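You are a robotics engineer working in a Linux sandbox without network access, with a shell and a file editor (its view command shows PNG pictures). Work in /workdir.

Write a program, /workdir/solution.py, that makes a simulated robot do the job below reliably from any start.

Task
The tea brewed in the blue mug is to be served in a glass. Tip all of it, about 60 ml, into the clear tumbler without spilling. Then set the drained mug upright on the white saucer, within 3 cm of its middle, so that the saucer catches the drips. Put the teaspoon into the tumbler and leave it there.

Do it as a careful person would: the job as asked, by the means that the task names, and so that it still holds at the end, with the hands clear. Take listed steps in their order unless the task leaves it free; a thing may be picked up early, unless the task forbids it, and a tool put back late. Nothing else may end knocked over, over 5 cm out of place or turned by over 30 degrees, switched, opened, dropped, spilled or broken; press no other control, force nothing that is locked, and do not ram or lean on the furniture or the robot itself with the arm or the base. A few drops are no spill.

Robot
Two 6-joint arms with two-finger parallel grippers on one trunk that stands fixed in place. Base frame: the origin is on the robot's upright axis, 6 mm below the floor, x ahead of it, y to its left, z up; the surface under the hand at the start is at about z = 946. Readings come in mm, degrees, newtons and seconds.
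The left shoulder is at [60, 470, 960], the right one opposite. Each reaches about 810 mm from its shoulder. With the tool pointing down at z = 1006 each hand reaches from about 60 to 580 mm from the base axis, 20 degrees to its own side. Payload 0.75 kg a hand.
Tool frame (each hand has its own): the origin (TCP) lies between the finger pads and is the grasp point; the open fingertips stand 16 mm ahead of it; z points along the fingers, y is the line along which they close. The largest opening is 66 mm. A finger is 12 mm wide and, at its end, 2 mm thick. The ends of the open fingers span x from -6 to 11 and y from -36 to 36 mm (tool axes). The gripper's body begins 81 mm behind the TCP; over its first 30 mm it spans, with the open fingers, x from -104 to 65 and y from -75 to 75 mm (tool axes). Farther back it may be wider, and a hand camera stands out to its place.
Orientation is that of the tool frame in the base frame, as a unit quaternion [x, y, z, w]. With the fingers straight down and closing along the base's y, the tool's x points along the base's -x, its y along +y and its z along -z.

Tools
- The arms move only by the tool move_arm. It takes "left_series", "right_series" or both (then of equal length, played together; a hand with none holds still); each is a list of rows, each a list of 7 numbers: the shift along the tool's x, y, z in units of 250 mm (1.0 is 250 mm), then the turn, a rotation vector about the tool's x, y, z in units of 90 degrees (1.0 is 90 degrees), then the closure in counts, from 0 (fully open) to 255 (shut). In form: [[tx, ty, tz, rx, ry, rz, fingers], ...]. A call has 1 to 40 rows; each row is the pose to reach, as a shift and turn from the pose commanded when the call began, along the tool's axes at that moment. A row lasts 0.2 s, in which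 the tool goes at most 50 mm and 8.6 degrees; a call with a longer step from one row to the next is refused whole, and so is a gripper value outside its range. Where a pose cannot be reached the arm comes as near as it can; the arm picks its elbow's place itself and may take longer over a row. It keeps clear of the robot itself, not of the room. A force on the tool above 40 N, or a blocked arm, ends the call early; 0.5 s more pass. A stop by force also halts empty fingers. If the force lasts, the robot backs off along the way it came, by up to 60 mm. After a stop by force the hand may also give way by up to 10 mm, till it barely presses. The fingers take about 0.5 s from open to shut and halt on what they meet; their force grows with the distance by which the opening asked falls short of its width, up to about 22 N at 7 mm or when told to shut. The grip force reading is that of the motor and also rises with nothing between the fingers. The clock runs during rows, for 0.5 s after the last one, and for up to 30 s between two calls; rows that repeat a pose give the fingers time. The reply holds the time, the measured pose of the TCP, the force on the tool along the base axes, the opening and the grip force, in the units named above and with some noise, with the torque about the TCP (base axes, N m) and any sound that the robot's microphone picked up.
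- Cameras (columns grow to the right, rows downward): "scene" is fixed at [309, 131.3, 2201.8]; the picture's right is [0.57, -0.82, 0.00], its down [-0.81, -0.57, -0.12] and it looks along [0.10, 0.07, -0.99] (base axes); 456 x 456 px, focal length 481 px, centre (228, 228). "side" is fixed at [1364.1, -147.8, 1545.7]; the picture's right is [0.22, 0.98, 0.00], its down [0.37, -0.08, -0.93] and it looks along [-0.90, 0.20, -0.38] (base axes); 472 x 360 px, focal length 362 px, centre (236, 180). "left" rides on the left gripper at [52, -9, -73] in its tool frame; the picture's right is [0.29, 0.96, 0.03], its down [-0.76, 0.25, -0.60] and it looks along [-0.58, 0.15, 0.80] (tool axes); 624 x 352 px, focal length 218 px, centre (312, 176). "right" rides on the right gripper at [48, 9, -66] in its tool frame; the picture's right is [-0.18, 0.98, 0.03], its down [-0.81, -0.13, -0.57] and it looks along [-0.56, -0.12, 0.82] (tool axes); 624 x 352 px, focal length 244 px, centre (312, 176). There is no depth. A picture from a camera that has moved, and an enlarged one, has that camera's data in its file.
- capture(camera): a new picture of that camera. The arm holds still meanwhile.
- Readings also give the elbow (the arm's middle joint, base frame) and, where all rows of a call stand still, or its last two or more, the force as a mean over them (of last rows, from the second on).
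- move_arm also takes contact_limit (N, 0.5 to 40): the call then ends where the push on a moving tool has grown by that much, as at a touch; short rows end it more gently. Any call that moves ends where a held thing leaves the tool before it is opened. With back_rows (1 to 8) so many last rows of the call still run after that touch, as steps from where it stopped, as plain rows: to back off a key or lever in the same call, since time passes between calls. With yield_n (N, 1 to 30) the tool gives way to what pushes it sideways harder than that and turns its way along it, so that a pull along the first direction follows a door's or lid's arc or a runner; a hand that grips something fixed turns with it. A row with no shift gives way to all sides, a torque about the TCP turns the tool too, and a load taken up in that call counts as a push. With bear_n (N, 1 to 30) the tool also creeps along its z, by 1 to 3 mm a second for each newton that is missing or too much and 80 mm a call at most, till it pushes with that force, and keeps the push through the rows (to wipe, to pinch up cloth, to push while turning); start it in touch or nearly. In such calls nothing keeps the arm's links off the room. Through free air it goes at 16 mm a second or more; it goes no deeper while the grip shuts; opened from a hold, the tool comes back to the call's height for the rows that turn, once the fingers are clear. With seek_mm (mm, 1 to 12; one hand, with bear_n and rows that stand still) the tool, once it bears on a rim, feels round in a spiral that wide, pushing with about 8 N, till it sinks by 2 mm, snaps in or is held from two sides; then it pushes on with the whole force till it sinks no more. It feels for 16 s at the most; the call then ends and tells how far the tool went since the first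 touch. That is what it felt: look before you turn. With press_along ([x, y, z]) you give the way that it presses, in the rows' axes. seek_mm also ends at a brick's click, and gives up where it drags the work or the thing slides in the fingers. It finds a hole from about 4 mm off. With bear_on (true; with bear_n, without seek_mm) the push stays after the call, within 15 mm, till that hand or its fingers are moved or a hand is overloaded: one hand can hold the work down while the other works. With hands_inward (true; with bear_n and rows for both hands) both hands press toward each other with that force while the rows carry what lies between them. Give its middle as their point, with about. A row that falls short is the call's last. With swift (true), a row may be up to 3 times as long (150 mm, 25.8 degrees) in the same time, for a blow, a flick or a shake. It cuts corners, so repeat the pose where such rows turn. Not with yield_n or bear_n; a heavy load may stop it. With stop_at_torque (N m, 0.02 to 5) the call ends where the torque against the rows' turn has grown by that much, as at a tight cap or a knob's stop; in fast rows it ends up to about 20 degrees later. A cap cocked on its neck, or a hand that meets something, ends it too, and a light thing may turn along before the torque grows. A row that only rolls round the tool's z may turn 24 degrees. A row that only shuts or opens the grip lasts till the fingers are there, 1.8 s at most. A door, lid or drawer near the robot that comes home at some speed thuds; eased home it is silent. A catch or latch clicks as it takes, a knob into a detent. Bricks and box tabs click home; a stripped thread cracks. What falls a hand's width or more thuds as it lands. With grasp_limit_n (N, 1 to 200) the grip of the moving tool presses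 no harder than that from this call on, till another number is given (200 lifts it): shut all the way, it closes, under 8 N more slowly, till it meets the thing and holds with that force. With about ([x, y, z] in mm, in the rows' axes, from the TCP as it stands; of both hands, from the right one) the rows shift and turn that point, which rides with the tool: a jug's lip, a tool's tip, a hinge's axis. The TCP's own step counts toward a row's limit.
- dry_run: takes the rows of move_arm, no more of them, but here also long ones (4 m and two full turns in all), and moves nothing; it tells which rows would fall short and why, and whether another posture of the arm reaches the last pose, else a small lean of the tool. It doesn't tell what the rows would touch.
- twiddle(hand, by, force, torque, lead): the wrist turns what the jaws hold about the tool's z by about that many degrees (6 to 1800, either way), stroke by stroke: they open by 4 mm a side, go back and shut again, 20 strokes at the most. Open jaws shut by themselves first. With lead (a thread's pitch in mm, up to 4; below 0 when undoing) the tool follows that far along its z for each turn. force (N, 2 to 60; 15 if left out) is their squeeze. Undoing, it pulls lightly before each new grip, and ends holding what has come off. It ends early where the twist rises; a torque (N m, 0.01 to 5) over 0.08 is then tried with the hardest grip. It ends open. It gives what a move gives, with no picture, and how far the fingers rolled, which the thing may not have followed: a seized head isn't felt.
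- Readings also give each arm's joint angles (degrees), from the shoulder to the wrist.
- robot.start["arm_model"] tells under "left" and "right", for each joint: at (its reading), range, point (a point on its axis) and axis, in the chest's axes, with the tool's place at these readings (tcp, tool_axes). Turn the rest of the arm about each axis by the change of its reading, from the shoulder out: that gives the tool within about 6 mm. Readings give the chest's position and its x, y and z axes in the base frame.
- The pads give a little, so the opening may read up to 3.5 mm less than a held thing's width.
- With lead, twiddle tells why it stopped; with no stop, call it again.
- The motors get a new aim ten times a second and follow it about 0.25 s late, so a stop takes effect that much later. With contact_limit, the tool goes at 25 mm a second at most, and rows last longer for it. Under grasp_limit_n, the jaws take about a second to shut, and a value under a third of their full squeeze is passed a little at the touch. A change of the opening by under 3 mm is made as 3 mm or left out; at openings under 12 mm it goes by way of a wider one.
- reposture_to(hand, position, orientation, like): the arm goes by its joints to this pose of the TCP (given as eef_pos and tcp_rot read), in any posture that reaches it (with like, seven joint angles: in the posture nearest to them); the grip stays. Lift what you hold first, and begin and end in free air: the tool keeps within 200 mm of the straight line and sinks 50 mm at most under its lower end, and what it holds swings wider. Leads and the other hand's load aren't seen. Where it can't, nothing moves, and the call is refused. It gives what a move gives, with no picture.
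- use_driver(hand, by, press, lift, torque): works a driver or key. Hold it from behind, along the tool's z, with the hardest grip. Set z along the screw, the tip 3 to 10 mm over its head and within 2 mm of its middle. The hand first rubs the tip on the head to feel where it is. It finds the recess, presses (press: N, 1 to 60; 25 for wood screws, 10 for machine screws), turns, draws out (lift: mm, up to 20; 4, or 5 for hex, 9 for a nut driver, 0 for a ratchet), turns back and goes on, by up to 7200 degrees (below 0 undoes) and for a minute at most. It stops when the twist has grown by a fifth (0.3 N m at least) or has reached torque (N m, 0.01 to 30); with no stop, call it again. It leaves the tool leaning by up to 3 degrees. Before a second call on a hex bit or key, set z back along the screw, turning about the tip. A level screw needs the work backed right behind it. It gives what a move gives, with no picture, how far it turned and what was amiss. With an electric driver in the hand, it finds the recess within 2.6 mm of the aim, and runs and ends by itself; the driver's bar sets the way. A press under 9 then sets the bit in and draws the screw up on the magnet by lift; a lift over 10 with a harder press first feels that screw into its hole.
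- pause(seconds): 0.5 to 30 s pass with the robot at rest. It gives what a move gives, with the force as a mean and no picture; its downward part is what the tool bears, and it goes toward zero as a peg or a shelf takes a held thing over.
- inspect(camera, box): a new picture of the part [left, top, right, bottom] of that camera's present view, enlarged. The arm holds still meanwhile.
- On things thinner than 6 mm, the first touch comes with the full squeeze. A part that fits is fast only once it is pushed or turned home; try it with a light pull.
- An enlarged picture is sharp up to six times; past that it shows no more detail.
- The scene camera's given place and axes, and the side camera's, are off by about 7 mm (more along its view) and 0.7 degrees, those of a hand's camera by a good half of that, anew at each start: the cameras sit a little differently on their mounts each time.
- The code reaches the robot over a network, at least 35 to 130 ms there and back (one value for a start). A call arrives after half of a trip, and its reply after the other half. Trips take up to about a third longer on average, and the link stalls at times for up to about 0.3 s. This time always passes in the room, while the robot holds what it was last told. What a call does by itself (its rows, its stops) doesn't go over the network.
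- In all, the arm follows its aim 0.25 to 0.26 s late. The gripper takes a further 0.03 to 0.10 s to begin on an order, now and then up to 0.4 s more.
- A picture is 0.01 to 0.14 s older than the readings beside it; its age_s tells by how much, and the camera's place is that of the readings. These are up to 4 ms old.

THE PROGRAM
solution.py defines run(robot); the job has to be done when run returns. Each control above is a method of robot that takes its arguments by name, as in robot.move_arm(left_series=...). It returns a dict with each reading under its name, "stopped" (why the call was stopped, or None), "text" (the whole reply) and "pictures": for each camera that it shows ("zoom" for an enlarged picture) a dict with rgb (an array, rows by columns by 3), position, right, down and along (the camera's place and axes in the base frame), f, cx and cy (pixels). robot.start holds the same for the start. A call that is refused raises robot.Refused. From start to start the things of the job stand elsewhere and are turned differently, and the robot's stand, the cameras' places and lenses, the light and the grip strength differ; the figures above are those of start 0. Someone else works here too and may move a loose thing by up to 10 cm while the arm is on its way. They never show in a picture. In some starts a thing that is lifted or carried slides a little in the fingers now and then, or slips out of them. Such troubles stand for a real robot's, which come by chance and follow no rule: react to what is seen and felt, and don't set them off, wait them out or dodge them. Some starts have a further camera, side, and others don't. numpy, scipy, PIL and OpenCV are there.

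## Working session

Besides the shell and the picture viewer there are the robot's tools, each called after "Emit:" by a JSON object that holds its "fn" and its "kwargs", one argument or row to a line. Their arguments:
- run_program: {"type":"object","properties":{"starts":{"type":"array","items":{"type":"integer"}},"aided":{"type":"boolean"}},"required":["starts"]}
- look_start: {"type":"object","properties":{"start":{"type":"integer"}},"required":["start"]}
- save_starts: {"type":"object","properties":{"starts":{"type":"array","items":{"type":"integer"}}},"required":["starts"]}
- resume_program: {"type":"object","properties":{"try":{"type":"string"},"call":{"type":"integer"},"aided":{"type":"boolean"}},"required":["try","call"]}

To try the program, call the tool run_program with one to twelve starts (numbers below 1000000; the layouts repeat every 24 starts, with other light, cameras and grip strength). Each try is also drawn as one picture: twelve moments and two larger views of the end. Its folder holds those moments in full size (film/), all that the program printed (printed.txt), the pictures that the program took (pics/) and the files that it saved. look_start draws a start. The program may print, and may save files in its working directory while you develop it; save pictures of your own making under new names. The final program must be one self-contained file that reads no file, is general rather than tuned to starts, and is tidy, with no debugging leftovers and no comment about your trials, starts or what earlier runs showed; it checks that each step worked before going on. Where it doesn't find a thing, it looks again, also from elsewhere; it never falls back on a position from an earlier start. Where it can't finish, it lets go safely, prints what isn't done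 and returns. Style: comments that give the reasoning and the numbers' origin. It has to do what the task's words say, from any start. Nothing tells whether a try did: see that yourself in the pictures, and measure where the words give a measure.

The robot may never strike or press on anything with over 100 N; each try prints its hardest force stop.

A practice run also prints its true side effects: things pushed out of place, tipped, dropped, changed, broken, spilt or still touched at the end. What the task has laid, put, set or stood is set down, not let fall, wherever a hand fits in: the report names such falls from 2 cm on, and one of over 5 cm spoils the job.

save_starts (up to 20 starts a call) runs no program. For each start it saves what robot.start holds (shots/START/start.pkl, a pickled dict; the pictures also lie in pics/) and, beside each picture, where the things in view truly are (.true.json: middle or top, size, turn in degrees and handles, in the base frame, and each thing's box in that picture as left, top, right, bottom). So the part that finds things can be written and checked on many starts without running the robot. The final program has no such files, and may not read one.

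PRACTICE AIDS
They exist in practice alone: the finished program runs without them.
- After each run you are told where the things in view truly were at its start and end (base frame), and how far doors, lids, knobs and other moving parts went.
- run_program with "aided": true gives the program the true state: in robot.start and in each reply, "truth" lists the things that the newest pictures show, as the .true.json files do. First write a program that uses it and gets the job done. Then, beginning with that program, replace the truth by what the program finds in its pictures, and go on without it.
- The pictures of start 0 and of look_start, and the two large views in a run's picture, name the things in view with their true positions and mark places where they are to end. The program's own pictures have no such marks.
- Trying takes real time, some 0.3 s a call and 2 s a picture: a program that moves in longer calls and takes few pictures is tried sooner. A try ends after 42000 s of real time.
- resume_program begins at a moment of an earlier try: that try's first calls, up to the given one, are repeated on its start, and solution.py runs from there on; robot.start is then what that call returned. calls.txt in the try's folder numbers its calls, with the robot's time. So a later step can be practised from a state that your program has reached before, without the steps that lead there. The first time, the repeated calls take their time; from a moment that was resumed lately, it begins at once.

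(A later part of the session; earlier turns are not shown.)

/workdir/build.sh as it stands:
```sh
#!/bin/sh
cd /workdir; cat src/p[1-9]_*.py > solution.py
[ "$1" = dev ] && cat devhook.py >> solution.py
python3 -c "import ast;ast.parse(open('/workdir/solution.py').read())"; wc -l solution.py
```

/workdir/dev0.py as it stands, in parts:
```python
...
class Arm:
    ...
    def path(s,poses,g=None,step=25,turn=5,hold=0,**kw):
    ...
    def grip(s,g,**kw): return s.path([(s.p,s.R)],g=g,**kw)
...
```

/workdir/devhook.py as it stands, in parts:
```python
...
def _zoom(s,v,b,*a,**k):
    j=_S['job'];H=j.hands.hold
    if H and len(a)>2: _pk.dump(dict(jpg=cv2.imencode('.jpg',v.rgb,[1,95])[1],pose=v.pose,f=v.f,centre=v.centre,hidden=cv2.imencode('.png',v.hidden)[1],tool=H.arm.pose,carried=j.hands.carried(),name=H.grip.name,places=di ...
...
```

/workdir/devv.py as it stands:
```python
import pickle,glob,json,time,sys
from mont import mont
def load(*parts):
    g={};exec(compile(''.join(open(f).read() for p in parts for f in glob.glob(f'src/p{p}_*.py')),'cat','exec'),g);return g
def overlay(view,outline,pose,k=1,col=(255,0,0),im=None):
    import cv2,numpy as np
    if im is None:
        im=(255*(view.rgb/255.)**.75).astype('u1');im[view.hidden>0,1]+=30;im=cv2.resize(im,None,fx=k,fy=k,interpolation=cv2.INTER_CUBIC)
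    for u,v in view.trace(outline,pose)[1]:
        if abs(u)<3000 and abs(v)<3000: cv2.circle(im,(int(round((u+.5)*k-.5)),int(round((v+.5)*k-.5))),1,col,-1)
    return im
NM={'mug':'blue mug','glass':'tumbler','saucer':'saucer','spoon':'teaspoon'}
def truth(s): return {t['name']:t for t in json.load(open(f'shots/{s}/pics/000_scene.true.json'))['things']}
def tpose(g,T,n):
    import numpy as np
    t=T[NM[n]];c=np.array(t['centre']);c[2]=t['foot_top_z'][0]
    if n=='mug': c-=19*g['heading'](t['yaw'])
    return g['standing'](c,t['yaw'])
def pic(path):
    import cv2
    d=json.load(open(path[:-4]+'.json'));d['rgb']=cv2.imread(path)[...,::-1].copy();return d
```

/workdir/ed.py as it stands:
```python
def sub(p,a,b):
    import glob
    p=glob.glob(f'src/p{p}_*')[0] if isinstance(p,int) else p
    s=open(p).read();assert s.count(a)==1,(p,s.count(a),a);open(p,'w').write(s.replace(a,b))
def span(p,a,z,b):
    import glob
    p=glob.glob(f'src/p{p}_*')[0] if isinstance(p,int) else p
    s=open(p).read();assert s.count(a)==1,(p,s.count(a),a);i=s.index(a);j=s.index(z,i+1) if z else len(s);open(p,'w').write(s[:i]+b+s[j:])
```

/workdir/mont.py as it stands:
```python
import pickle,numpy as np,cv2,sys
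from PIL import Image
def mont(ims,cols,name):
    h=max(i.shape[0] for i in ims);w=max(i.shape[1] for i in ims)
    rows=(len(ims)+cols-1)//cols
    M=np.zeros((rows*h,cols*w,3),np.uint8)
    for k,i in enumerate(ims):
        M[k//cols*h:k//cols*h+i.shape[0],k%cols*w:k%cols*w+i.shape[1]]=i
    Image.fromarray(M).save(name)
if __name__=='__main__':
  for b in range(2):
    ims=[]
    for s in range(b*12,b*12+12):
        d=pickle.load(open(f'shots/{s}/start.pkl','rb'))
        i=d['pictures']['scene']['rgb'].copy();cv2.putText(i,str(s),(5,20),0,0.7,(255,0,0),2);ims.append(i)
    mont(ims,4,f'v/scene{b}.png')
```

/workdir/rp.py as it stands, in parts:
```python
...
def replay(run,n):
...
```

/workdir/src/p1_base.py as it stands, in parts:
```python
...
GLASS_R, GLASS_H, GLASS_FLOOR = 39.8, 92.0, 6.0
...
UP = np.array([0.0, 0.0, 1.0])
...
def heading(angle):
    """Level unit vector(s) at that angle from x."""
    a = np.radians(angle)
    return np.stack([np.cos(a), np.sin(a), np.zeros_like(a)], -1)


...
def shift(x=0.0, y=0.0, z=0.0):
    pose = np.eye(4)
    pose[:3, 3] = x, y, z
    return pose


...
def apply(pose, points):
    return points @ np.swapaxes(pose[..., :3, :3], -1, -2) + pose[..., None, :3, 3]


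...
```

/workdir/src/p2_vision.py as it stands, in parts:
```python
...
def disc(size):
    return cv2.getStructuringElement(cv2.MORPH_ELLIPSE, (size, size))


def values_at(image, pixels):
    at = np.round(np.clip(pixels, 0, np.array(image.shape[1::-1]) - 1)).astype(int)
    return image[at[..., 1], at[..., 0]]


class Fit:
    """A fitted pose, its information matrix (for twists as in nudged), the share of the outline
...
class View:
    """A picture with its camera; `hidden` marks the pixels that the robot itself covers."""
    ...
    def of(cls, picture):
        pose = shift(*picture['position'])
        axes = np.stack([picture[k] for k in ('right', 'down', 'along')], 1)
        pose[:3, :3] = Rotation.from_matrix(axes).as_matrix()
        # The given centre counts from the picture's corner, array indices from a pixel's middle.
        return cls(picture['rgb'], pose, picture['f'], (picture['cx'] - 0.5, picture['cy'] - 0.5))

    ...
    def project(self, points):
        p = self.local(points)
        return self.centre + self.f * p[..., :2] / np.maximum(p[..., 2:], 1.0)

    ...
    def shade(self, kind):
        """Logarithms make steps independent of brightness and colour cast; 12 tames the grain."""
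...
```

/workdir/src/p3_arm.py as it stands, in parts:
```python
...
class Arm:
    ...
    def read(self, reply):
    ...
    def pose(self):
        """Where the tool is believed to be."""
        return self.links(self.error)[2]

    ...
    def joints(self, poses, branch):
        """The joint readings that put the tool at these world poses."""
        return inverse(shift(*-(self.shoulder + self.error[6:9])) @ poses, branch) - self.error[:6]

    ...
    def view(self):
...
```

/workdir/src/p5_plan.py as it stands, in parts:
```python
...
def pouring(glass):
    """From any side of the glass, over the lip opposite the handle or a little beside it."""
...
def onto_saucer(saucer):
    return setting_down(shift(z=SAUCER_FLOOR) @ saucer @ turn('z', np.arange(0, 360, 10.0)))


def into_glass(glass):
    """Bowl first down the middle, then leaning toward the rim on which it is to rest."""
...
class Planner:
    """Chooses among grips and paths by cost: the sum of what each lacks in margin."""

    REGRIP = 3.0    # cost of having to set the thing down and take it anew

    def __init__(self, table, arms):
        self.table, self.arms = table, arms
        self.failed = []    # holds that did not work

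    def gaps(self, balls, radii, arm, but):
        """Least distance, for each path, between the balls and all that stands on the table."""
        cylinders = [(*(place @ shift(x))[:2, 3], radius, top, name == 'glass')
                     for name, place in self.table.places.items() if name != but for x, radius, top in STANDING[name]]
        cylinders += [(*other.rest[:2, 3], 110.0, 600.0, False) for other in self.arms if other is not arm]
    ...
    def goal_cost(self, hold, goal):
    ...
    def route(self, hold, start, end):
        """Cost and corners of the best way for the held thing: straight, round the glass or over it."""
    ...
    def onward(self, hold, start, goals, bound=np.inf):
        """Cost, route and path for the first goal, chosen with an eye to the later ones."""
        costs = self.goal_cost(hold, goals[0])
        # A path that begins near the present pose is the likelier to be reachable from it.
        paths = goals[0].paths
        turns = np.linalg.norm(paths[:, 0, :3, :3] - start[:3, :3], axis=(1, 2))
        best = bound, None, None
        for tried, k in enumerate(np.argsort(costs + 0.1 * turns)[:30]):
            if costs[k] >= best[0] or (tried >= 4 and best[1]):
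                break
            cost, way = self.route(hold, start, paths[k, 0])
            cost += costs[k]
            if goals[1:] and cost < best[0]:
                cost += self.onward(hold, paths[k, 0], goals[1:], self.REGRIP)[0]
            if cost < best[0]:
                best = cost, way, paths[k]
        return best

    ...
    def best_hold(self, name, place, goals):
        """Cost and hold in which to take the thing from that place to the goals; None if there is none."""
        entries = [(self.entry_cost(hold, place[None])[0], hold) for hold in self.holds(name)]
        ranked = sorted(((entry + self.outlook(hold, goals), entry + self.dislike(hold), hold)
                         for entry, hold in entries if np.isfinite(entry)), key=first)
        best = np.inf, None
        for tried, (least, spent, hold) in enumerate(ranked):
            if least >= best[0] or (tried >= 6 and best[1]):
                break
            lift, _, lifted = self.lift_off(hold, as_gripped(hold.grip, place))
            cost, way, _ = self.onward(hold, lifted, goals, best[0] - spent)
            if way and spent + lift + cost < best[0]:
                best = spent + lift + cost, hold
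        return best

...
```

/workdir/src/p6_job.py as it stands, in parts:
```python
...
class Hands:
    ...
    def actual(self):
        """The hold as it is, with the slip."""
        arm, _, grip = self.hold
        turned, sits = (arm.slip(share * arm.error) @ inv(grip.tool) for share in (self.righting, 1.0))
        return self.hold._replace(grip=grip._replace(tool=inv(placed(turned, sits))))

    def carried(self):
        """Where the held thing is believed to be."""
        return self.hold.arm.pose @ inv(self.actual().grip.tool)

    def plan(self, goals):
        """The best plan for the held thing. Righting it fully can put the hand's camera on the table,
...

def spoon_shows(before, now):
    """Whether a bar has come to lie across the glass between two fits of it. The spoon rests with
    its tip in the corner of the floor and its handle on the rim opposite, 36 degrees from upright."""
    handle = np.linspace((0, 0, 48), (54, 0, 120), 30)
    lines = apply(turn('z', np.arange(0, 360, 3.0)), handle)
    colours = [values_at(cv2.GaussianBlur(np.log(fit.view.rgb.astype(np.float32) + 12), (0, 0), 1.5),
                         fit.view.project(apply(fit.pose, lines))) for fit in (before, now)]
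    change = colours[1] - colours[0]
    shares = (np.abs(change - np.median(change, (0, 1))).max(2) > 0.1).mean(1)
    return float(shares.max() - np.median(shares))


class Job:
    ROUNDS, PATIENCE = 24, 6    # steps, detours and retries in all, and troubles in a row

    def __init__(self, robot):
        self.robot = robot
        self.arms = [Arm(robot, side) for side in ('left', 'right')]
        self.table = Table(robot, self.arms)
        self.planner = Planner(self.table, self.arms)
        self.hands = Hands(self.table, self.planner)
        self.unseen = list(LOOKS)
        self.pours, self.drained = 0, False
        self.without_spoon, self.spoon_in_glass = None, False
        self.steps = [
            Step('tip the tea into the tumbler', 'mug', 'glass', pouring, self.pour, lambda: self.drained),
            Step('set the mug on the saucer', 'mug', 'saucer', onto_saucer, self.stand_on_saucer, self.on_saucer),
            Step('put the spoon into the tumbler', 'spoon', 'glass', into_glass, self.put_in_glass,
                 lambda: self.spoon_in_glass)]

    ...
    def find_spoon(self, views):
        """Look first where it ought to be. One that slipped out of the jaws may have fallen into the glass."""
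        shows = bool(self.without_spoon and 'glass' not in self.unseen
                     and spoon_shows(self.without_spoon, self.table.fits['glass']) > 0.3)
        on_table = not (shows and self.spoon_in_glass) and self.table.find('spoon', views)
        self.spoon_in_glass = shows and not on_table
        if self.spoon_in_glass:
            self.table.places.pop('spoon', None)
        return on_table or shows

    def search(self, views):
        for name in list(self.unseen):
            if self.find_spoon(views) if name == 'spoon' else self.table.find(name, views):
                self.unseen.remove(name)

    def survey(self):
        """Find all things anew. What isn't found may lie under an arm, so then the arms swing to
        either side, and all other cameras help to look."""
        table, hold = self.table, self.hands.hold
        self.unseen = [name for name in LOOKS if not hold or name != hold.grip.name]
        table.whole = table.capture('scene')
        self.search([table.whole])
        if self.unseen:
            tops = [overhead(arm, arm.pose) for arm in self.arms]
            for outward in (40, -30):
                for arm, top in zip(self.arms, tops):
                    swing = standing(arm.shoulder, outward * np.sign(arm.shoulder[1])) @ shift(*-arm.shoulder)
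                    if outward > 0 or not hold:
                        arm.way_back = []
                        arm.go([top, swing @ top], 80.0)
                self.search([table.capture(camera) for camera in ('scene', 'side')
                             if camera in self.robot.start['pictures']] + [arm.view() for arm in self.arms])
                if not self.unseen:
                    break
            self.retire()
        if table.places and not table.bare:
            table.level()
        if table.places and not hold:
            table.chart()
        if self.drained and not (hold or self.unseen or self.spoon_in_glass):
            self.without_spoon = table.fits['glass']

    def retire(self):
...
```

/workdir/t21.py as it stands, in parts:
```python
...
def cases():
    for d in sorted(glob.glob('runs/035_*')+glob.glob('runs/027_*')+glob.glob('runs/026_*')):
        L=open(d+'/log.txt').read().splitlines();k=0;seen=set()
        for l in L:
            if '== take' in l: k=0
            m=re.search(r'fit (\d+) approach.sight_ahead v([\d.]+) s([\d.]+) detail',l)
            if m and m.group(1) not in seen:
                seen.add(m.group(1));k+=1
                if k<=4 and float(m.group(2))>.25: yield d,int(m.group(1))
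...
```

```bash
cd /workdir && cat rp.py; cat > t22.py <<'EOF'
from rp import *
T,PL,H=replay('036_start102',27)
goals=[pouring(T.places['glass']),onto_saucer(T.places['saucer'])]
print(T.others)
for r in (1.0,0.0):
    H.righting=r;hold=H.actual();start=H.carried()
    costs=PL.goal_cost(hold,goals[0]);paths=goals[0].paths
    turns=np.linalg.norm(paths[:,0,:3,:3]-start[:3,:3],axis=(1,2))
    for k in np.argsort(costs+.1*turns)[:7]:
        q=hold.arm.joints(paths[k]@hold.grip.tool,hold.branch)
        print(r,k//5*10,k%5*15-30,round(costs[k],2),round(PL.route(hold,start,paths[k,0])[0],2),round(PL.onward(hold,paths[k,0],goals[1:],3)[0],2),q.min(0).round(),q.max(0).round())
EOF
python3 t22.py
```

```text
# replay a planner dump: from rp import *; T,PL,H=replay('027_start44',122)
from devv import *
G=load(1,2,3,4,5,6);globals().update(G)
np.set_printoptions(precision=1,suppress=True,linewidth=150)
def replay(run,n):
    d=pickle.load(open(f'runs/{run}/p{n:03d}.pkl','rb'))
    arms=[]
    for a in d['arms']:
        A=Arm.__new__(Arm);A.__dict__.update(a);arms.append(A)
    T=Table.__new__(Table);T.places=d['places'];T.others=d['others'];T.arms=arms
    p,f,c,dist=d['bare'];T.bare=View(np.zeros(dist.shape+(3,),'u1'),p,f,c),dist.astype('f4')
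    PL=Planner(T,arms);H=Hands(T,PL);i,b,g=d['hold'];H.hold=Hold(arms[i],b,Grip(*g));H.aloft=True
    return T,PL,H
[]
1.0 40 0 0.02 5.79 2.97 [ 34. -24.  74. -85.  65.   6.] [ 38.  24. 146. -66. 111. 139.]
1.0 50 0 0.07 inf 1.76 [ 20. -28.  84. -89.  45.   9.] [ 39.  18. 149. -69. 102. 135.]
1.0 60 -15 0.06 6.72 1.72 [  20.  -23.  104. -100.   49.   26.] [ 42.  10. 146. -80.  95. 137.]
1.0 70 -15 0.09 inf 1.73 [   6.  -24.  112. -104.   29.   30.] [ 41.   4. 145. -87.  86. 141.]
1.0 100 15 0.15 0.11 1.46 [-26. -11. 106. -80.  27. -89.] [ 32.  11. 109.  83.  57.  -6.]
1.0 50 -15 0.06 4.86 1.71 [ 32. -20.  95. -97.  67.  22.] [ 41.  16. 143. -74. 103. 140.]
1.0 90 15 0.2 0.13 1.45 [-27. -13. 101. -78.  25. -92.] [ 35.   2. 120.  90.  63.  -2.]
0.0 90 15 0.08 0.13 0.41 [-25. -11.  99. -82.  29. -80.] [ 35.   2. 117.  80.  69.   4.]
0.0 100 15 0.07 0.11 0.42 [-25.  -9. 103. -84.  30. -79.] [ 33.  10. 106.  75.  57.  -0.]
0.0 50 0 0.0 2.54 1.07 [ 17. -28.  80. -87.  41.  11.] [ 38.  21. 146. -64. 107. 125.]
0.0 60 -15 0.06 2.56 0.48 [  17.  -24.  100. -100.   45.   28.] [ 41.  13. 143. -74. 100. 128.]
0.0 50 -15 0.06 2.46 0.47 [ 29. -21.  91. -97.  63.  23.] [ 40.  19. 141. -69. 108. 135.]
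0.0 110 15 0.15 0.1 0.43 [-24.  -9.  93. -86.  27. -79.] [ 30.  19. 110.  71.  63.  -1.]
0.0 80 15 0.24 0.26 0.4 [-24. -14.  92. -80.  24. -80.] [ 36.   8. 127.  85.  80.  12.]
```

```bash
cd /workdir && export OMP_NUM_THREADS=1 OPENBLAS_NUM_THREADS=1; cat t6.sh; time ./t6.sh mug > /tmp/m0.txt; time ./t6.sh spoon > /tmp/s0.txt; PYTHONPATH=. python3 - <<'EOF'
from ed import *
sub(5,"            if costs[k] >= best[0] or (tried >= 4 and best[1]):","            if costs[k] + self.IMPATIENCE * tried >= best[0]:")
sub(5,"            if least >= best[0] or (tried >= 6 and best[1]):","            if least + self.IMPATIENCE * tried >= best[0]:")
sub(5,"    REGRIP = 3.0    # cost of having to set the thing down and take it anew\n","    REGRIP = 3.0        # cost of having to set the thing down and take it anew\n    IMPATIENCE = 0.2    # with each choice worked out, the next has to promise this much more gain\n")
EOF
time ./t6.sh mug > /tmp/m1.txt; time ./t6.sh spoon > /tmp/s1.txt; head -5 /tmp/m0.txt | cut -c1-200
```

```text
#!/bin/bash
cd /workdir; OMP_NUM_THREADS=1 python3 t6.py $1 `seq 0 11` > /tmp/a.txt 2>&1 & OMP_NUM_THREADS=1 python3 t6.py $1 `seq 12 23` > /tmp/b.txt 2>&1; wait; cat /tmp/a.txt /tmp/b.txt
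0 o2 | l+1 x-40 z(-0.32,0.56) X 3.1 d25 ASIDE [500. 400.] -90 1.0 | l+1 x67 z(-0.17,0.87) 0.8 d0 >2 0.6 >1 0.3 4s
1 o0 | r+1 x68 z(-0.05,0.84) 2.5 d0 ASIDE [340. 160.] -90 1.8 | l+1 x67 z(-0.17,0.87) 0.7 d0 >1 0.4 >1 0.3 5s
2 o1 | r+1 x65 z(-0.34,0.77) 5.9 d100 >2 2.1 >1 0.5 3s
3 o0 | l+1 x68 z(-0.09,0.78) 2.3 d25 >1 0.5 >1 0.5 1s
4 o0 | l+1 x66 z(-0.22,0.75) 2.2 d25 >1 0.5 >1 0.4 0s
real	0m40.056s
user	1m5.793s
sys	0m0.579s

real	1m55.313s
user	3m19.750s
sys	0m0.799s

real	0m33.315s
user	0m53.555s
sys	0m0.581s

real	1m50.519s
user	3m10.534s
sys	0m0.660s
```

```bash
cd /workdir && diff <(sed 's/ [0-9]*s$//' /tmp/m0.txt) <(sed 's/ [0-9]*s$//' /tmp/m1.txt) | cut -c1-200; diff <(sed 's/ [0-9]*s$//' /tmp/s0.txt) <(sed 's/ [0-9]*s$//' /tmp/s1.txt) | cut -c1-200; cat > t23.py <<'EOF'
# replay all plan dumps: new plan cost vs logged
from rp import *
import re,time
for d in sorted(glob.glob('runs/03[56]_*')):
    seen=set()
    for l in open(d+'/log.txt'):
        m=re.match(r'\[\s*(\d+) .*?\] plan (\S+)',l)
        if m and m[1] not in seen:
            seen.add(m[1]);T,PL,H=replay(d[5:],int(m[1]));dr=pickle.load(open(f'{d}/p{int(m[1]):03d}.pkl','rb'))['drained']
            P=T.places
            goals=[into_glass(P['glass'])] if H.hold.grip.name=='spoon' else [pouring(P['glass']),onto_saucer(P['saucer'])][dr:]
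            t=time.time();c=H.plan(goals).cost
            if not abs(c-float(m[2]))<.15 and c!=float(m[2]): print(d[5:],m[1],m[2],round(c,2),round(time.time()-t,1))
EOF
OMP_NUM_THREADS=1 python3 t23.py
```

```text
1,3c1,3
< 0 o2 | l+1 x-40 z(-0.32,0.56) X 3.1 d25 ASIDE [500. 400.] -90 1.0 | l+1 x67 z(-0.17,0.87) 0.8 d0 >2 0.6 >1 0.3
< 1 o0 | r+1 x68 z(-0.05,0.84) 2.5 d0 ASIDE [340. 160.] -90 1.8 | l+1 x67 z(-0.17,0.87) 0.7 d0 >1 0.4 >1 0.3
< 2 o1 | r+1 x65 z(-0.34,0.77) 5.9 d100 >2 2.1 >1 0.5
---
> 0 o2 | l+1 x-38 z(0.00,0.64) X 3.1 d25 ASIDE [500. 400.] -90 1.0 | l+1 x67 z(-0.17,0.87) 0.8 d0 >2 0.6 >1 0.3
> 1 o0 | r+1 x67 z(-0.20,0.82) 2.6 d25 ASIDE [340. 160.] -90 1.8 | l+1 x67 z(-0.17,0.87) 0.7 d0 >1 0.4 >1 0.3
> 2 o1 | r+1 x65 z(-0.34,0.77) 6.0 d100 >2 2.2 >1 0.6
13c13
< 12 o0 | r+1 x67 z(-0.20,0.82) 9.9 d25 ASIDE [500.   0.] -120 9.3 | l+1 x68 z(-0.05,0.84) 4.1 d25 >1 3.3 ASIDE [420.   0.] -120 0.8 | r+1 x67 z(-0.17,0.87) 0.5 d0 >1 0.3
---
> 12 o0 | r+1 x67 z(-0.20,0.82) 9.9 d25 ASIDE [500.   0.] -120 9.3 | l+1 x67 z(-0.20,0.82) 4.2 d25 >1 3.3 ASIDE [420.   0.] -120 0.8 | r+1 x67 z(-0.17,0.87) 0.5 d0 >1 0.3
24c24
< 23 o0 | r+1 x65 z(-0.34,0.77) 1.9 d25 >2 0.9 >2 0.5
---
> 23 o0 | r+1 x65 z(-0.34,0.77) 1.9 d25 >2 1.0 >2 0.5
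8c8
< 7 o1 | l+1 x-9 z(-0.24,-0.23) 1.4 d0 ASIDE [540. 400.] 60 1.3 | l+1 x-21 z(0.47,0.00) 1.1 d0 >2 0.9 z71
---
> 7 o1 | l+1 x-9 z(-0.24,0.23) 1.5 d0 ASIDE [380. 280.] -90 1.3 | l+1 x-21 z(0.47,0.00) 1.1 d0 >2 0.9 z71
035_start44 71 5.11 4.06 0.1
035_start60 90 12.86 8.22 0.1
036_start101 27 1.91 1.67 0.2
036_start101 43 2.54 2.08 0.1
036_start102 27 8.5 1.72 0.2
036_start102 71 7.8 1.26 0.3/workdir/t23.py:13: RuntimeWarning: invalid value encountered in scalar subtract
  if not abs(c-float(m[2]))<.15 and c!=float(m[2]): print(d[5:],m[1],m[2],round(c,2),round(time.time()-t,1))
```

```bash
cd /workdir && sed -i 's/IMPATIENCE = 0.2    #/IMPATIENCE = 0.15   #/' src/p5_plan.py; head -12 runs/036_start101/calls.txt | cut -c1-160; cat runs/036_start101/pics/003_zoom.json | head -c 600; ls runs/036_start101/pics | sed -n 20,36p; ls t*.py; grep -l spoon_shows *.py
```

```text
1 0.1 s capture
2 0.2 s inspect
3 0.3 s inspect
4 0.4 s inspect
5 0.5 s inspect
6 1.6 s inspect
7 4.5 s reposture_to
8 6.4 s move_arm
9 6.5 s capture
10 6.6 s inspect
11 8.4 s move_arm
12 8.4 s capture
{"position": [340.9, -244.1, 2043.8], "right": [0.9992, 0.0388, 0.0], "down": [0.038, -0.9775, -0.2074], "along": [-0.0081, 0.2073, -0.9783], "f": 2092.1, "cx": -79.3, "cy": 364.8, "age_s": 0.068}006_zoom.png
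010_right.json
010_right.png
011_zoom.json
011_zoom.png
013_right.json
013_right.png
014_zoom.json
014_zoom.png
017_right.json
017_right.png
018_zoom.json
018_zoom.png
021_right.json
021_right.png
022_zoom.json
022_zoom.png
t1.py
t10.py
t11.py
t12.py
t13.py
t14.py
t15.py
t16.py
t17.py
t18.py
t19.py
t2.py
t20.py
t21.py
t22.py
t23.py
t3.py
t4.py
t5.py
t6.py
t7.py
t8.py
t9.py
tt.py
devhook.py
solution.py
```

```bash
cd /workdir && cat > t24.py <<'EOF'
# dataset of glass zooms after the pour, with/without spoon
from devv import *
import re,json
G=load(1,2,3,4,5,6);globals().update(G)
D={}
for d in sorted(glob.glob('runs/02[567]_*')+glob.glob('runs/03[5-9]_*')+glob.glob('runs/04*')):
    if not os.path.exists(d+'/pics/002_zoom.png'): continue
    rise=0;poured=False;inside=False;L=[]
    for l in open(d+'/log.txt'):
        m=re.match(r'\[\s*(\d+) .*?\] (.*)',l)
        if not m: continue
        n,t=int(m[1]),m[2]
        if t.startswith('level'): rise=float(t.split()[1])
        if t=='== stand_on_saucer': poured=True
        if t=='== put_in_glass' or (d.endswith('035_start26') and n>155): inside=True
        if t.startswith('find glass (') and poured:
            p=json.load(open(f'{d}/pics/{n:03d}_zoom.json'));p['rgb']=cv2.imread(f'{d}/pics/{n:03d}_zoom.png')[...,::-1].copy();p['position'][2]+=rise
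            L.append((n,inside,p,[float(x) for x in re.search(r"\[(.*?)\]",t)[1].split()]))
    D[d[5:]]=L[:6]
pickle.dump(D,open('/tmp/gl.pkl','wb'));print(len(D))
EOF
sed -i '2a import os' t24.py; python3 t24.py; cat > t25.py <<'EOF'
from devv import *
from mont import mont
G=load(1,2,3,4,5,6);globals().update(G)
D=pickle.load(open('/tmp/gl.pkl','rb'))
def mk(e):
    f=Fit(shift(*e[3]),0,1,1);f.view=View.of(e[2]);return f
def pairs():
    for d,L in D.items():
        for i,e in enumerate(L[1:],1):
            b=[x for x in L[:i] if not x[1]][-1]
            yield d,e[0],e[1],mk(b),mk(e)
def report(fn,show=False):
    R=sorted(((fn(b,e),d,n,ins,b,e) for d,n,ins,b,e in pairs()),key=first)
    pos=[r for r in R if r[3]];neg=[r for r in R if not r[3]]
    print('neg',len(neg),[round(r[0],2) for r in neg[-6:]],'pos',len(pos),[round(r[0],2) for r in pos[:8]],np.median([r[0] for r in pos]))
    if show:
        ims=[]
        for r in neg[-3:]+pos[:7]:
            for f in r[4:]:
                im=cv2.resize(f.view.rgb,(560,560))[110:450,110:450].copy();cv2.putText(im,f'{r[1]} {r[2]} {r[0]:.2f}',(2,14),0,.5,(255,255,255),1);ims.append(im)
        mont(ims,4,'v/a.png')
if __name__=='__main__': report(spoon_shows,True)
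EOF
python3 t25.py
```

```text
Traceback (most recent call last):
  File "/workdir/t24.py", line 18, in <module>
    p=json.load(open(f'{d}/pics/{n:03d}_zoom.json'));p['rgb']=cv2.imread(f'{d}/pics/{n:03d}_zoom.png')[...,::-1].copy();p['position'][2]+=rise
                ~~~~^^^^^^^^^^^^^^^^^^^^^^^^^^^^^^^
FileNotFoundError: [Errno 2] No such file or directory: 'runs/025_start16/pics/069_zoom.json'
Traceback (most recent call last):
  File "/workdir/t25.py", line 4, in <module>
    D=pickle.load(open('/tmp/gl.pkl','rb'))
                  ~~~~^^^^^^^^^^^^^^^^^^^^
FileNotFoundError: [Errno 2] No such file or directory: '/tmp/gl.pkl'
```

View /workdir/v/a.png

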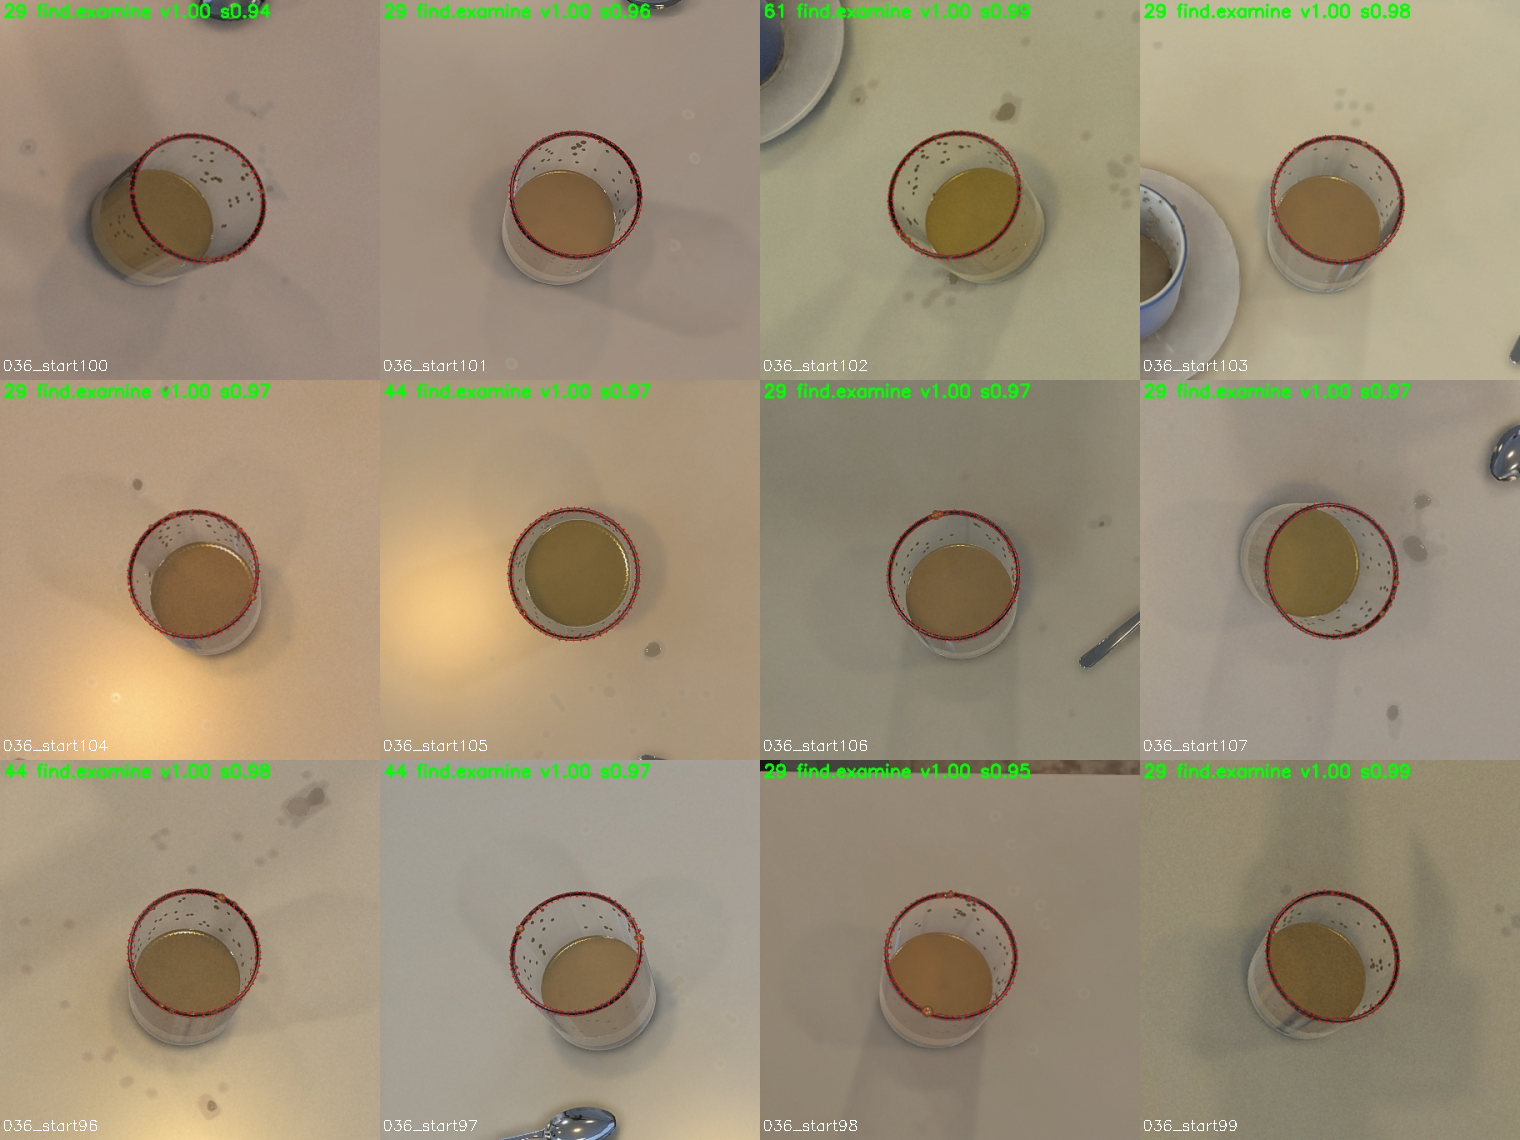

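```bash
cd /workdir && python3 - <<'EOF'
s=open('t24.py').read()
s=s.replace("    rise=0;","    Z=dict(zip([int(l.split()[0]) for l in open(d+'/calls.txt') if 'inspect' in l],sorted(glob.glob(d+'/pics/*_zoom.png'))))\n    rise=0;")
s=s.replace("f'{d}/pics/{n:03d}_zoom.json'","Z[n][:-3]+'json'").replace("f'{d}/pics/{n:03d}_zoom.png'","Z[n]").replace("and poured:","and poured and n in Z:")
open('t24.py','w').write(s)
EOF
python3 t24.py && python3 t25.py
```

```text
50
neg 42 [0.07, 0.07, 0.1, 0.1, 0.2, 0.22] pos 52 [0.4, 0.4, 0.43, 0.45, 0.5, 0.5, 0.53, 0.53] 0.6
```

View /workdir/v/a.png

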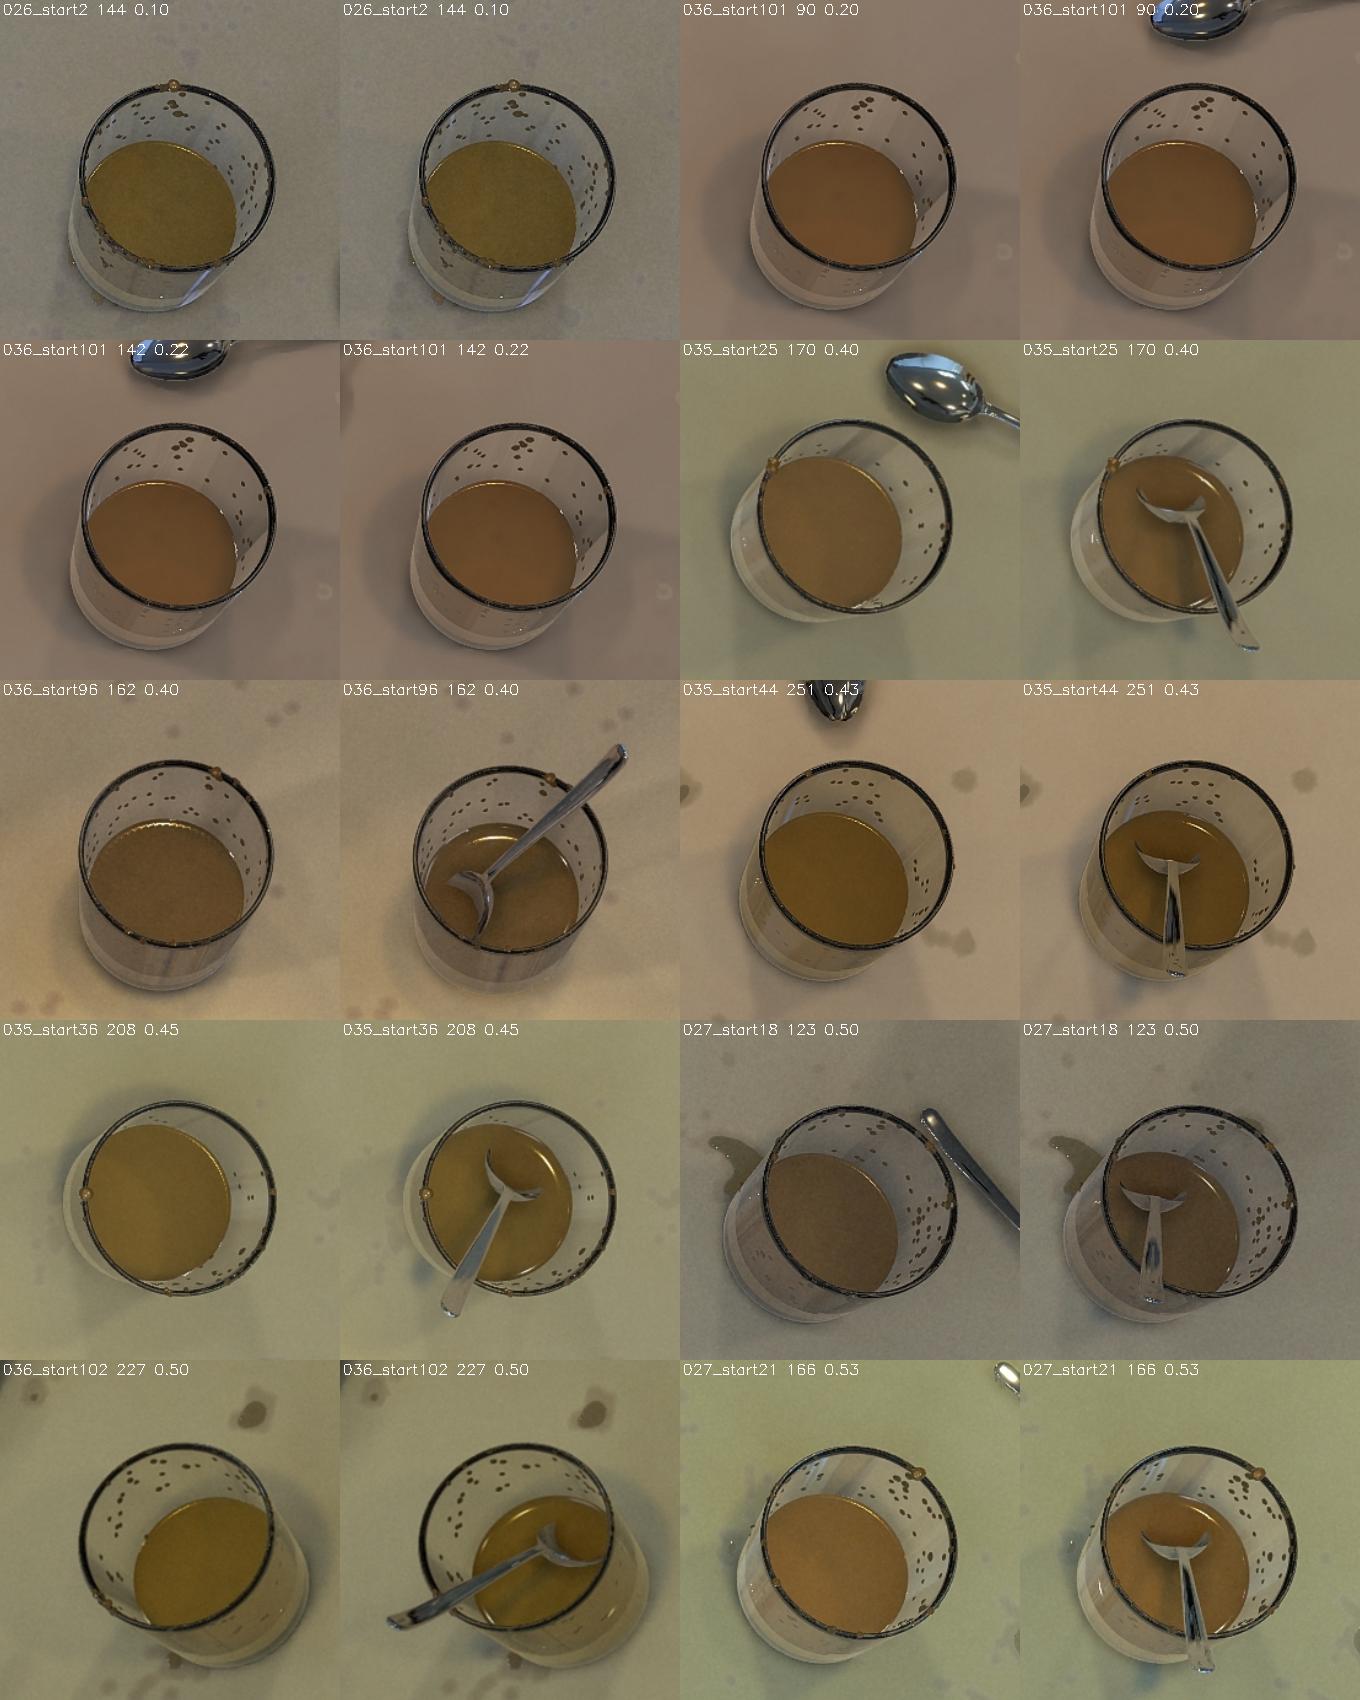

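```bash
cd /workdir && cat > t26.py <<'EOF'
from t25 import *
def mkf(kind,thr,r1=26,r2=33):
  def f(b,glass):
    view=glass.view
    spots=apply(glass.pose,np.array([(x,y,25.) for x in range(-26,27) for y in range(-26,27) if np.hypot(x,y)<r1]))
    sight=view.pose[:3,3]-spots
    at_rim=spots+sight*(GLASS_H-25)/sight[:,2:]
    spots=spots[np.linalg.norm(at_rim[:,:2]-glass.pose[:2,3],axis=1)<r2]
    if kind=='brown':
        v=values_at(cv2.GaussianBlur(view.shade('brown'),(0,0),1.5),view.project(spots))
        return np.median(v)-np.percentile(v,thr)
    v=values_at(cv2.morphologyEx(cv2.GaussianBlur(view.shade('pale'),(0,0),1.5),cv2.MORPH_GRADIENT,disc(5)),view.project(spots))
    return np.percentile(v,100-thr)-np.percentile(v,30)
  return f
for k in('brown','g'):
  for t in(3,6,10): print(k,t);report(mkf(k,t))
report(mkf('brown',4),True)
print(sorted(round(mkf('brown',4)(0,mk(e)),2) for L in D.values() for e in L if not e[1])[-10:])
EOF
python3 t26.py | sed 's/np.float32//g'
```

```text
brown 3
neg 42 [(0.04), (0.04), (0.04), (0.04), (0.04), (0.04)] pos 52 [(0.09), (0.4), (0.43), (0.44), (0.5), (0.51), (0.53), (0.55)] 0.72701025
brown 6
neg 42 [(0.03), (0.03), (0.03), (0.03), (0.03), (0.03)] pos 52 [(0.05), (0.34), (0.34), (0.38), (0.4), (0.42), (0.43), (0.45)] 0.596227
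brown 10
neg 42 [(0.03), (0.03), (0.03), (0.03), (0.03), (0.03)] pos 52 [(0.05), (0.3), (0.3), (0.33), (0.34), (0.35), (0.38), (0.39)] 0.5250209
g 3
neg 42 [(0.05), (0.05), (0.05), (0.05), (0.05), (0.06)] pos 52 [(0.44), (0.47), (0.47), (0.47), (0.47), (0.47), (0.48), (0.48)] 0.5761343
g 6
neg 42 [(0.04), (0.04), (0.04), (0.04), (0.04), (0.04)] pos 52 [(0.36), (0.37), (0.38), (0.38), (0.39), (0.39), (0.4), (0.4)] 0.48083937
g 10
neg 42 [(0.03), (0.03), (0.03), (0.03), (0.03), (0.03)] pos 52 [(0.25), (0.29), (0.3), (0.3), (0.3), (0.31), (0.31), (0.32)] 0.39879286
neg 42 [(0.03), (0.04), (0.04), (0.04), (0.04), (0.04)] pos 52 [(0.07), (0.35), (0.39), (0.41), (0.44), (0.48), (0.48), (0.49)] 0.6909381
[(0.04), (0.04), (0.04), (0.04), (0.04), (0.04), (0.04), (0.04), (0.04), (0.05)]
```

View /workdir/v/a.png

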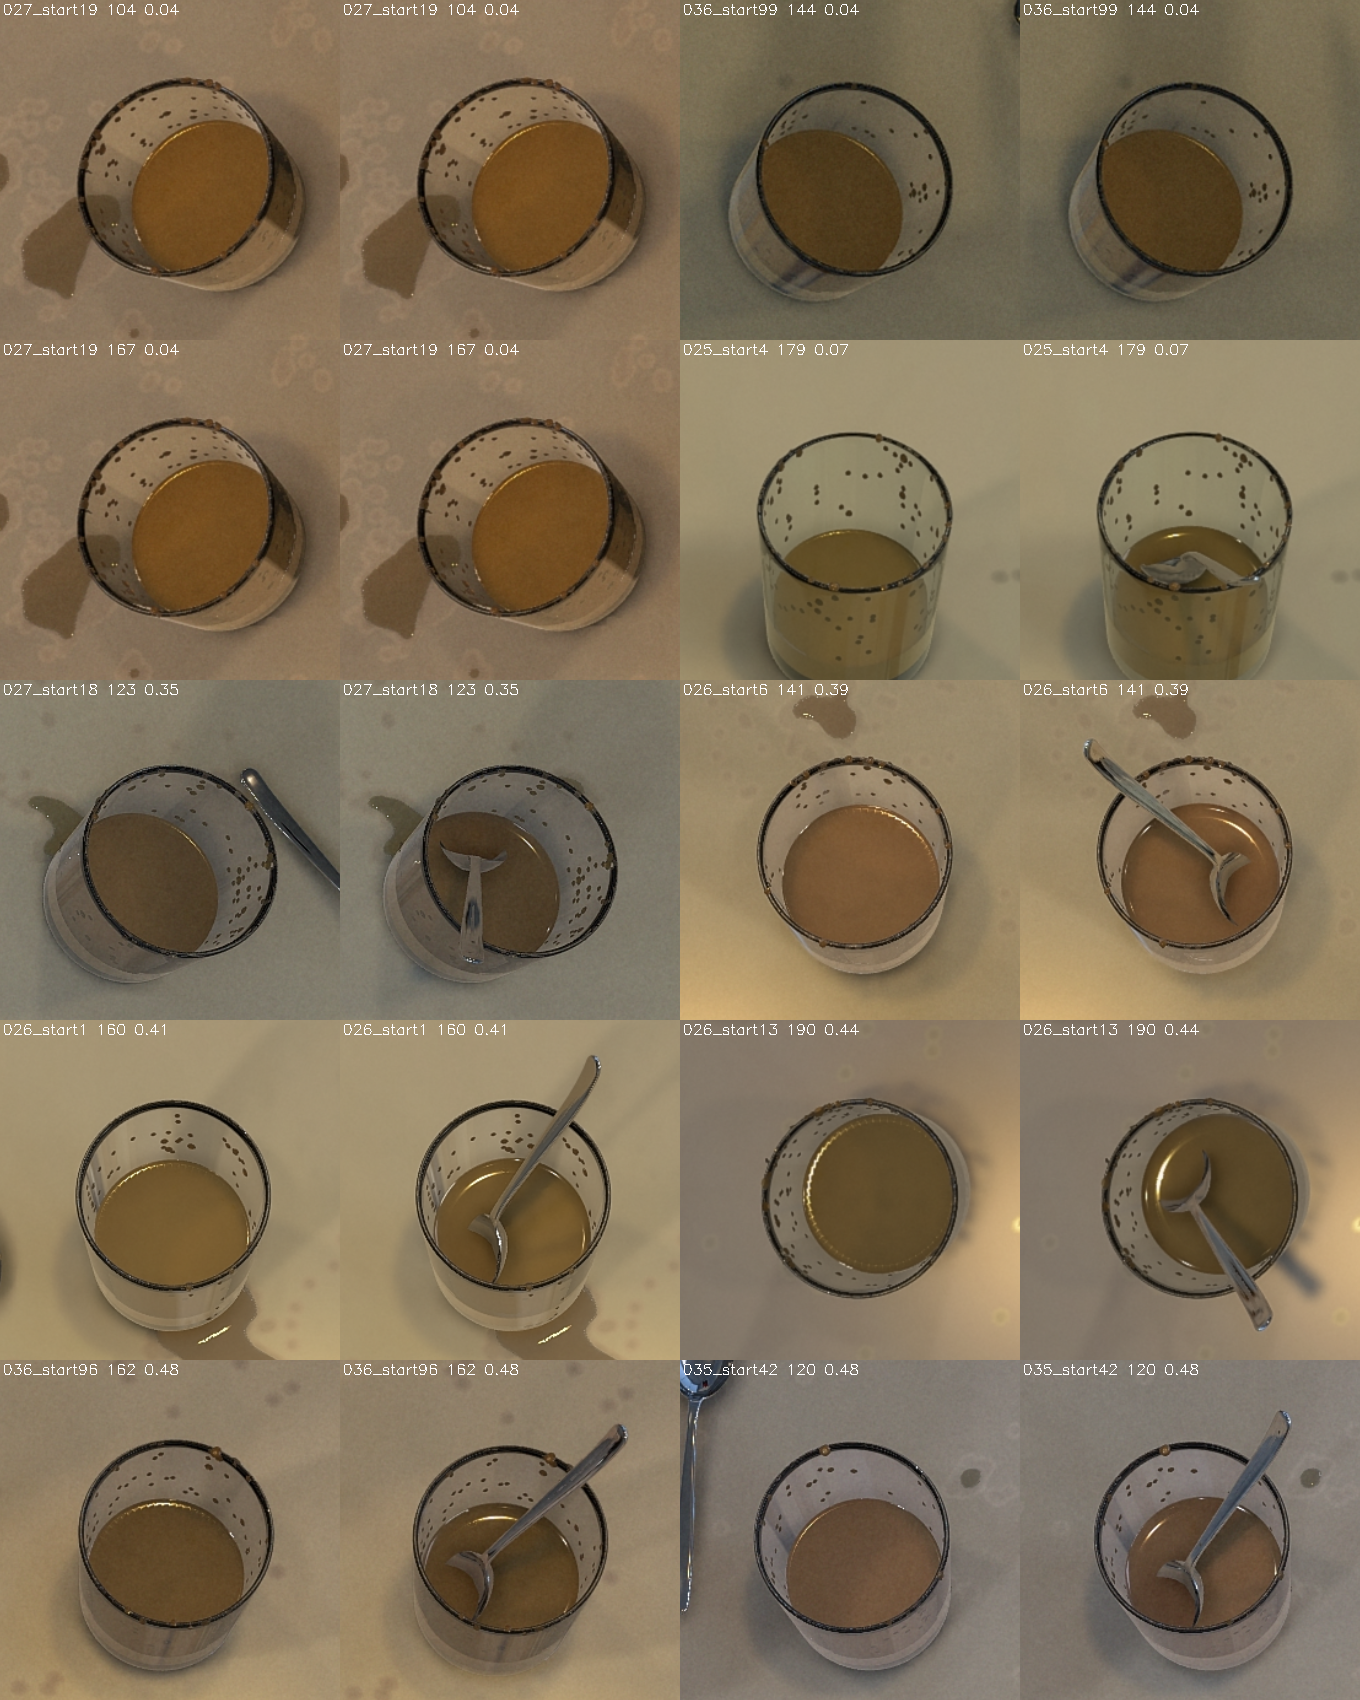

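```bash
cd /workdir && PYTHONPATH=. python3 - <<'EOF'
from ed import *
span(6,"def spoon_shows(before, now):","class Job:",'''def spoon_shows(view, glass):
    """The share of the tea's face that has sharp edges, as far as it shows through the glass's mouth.
    Tea alone has none; it stands about 25 mm high, and 7 mm are kept from its gleaming border."""
    inside = np.zeros_like(view.hidden)
    for radius, height in ((26, 25), (GLASS_R - 7, GLASS_H)):
        circle = view.project(apply(glass, radius * heading(np.arange(0, 360, 10.0)) + height * UP))
        inside += cv2.fillConvexPoly(np.zeros_like(inside), circle.astype(np.int32), 1)
    face = (inside == 2) & (view.hidden == 0)
    # The grain makes steps of up to 0.1 in this shade, and steel against tea about 0.5.
    steps = cv2.morphologyEx(cv2.GaussianBlur(view.shade('pale'), (0, 0), 1.5), cv2.MORPH_GRADIENT, disc(5))
    return np.sum(steps[face] > 0.2) / (face.sum() + 1)


''')
sub(6,'''        shows = bool(self.without_spoon and 'glass' not in self.unseen
                     and spoon_shows(self.without_spoon, self.table.fits['glass']) > 0.3)
''','''        glass = self.table.fits.get('glass')
        shows = self.drained and 'glass' not in self.unseen and spoon_shows(glass.view, glass.pose) > 0.05
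''')
sub(6,'''        if self.drained and not (hold or self.unseen or self.spoon_in_glass):
            self.without_spoon = table.fits['glass']
''','')
sub(6,'''        self.pours, self.drained = 0, False
        self.without_spoon, self.spoon_in_glass = None, False
''','''        self.pours, self.drained, self.spoon_in_glass = 0, False, False
''')
EOF
python3 -c "
from t25 import *
report(lambda b,e:float(spoon_shows(e.view,e.pose)))"; ./build.sh dev
```

```text
neg 42 [0.0, 0.0, 0.0, 0.0, 0.0, 0.0] pos 52 [0.14, 0.15, 0.17, 0.17, 0.18, 0.18, 0.18, 0.19] 0.22683413741473965
1892 solution.py
```

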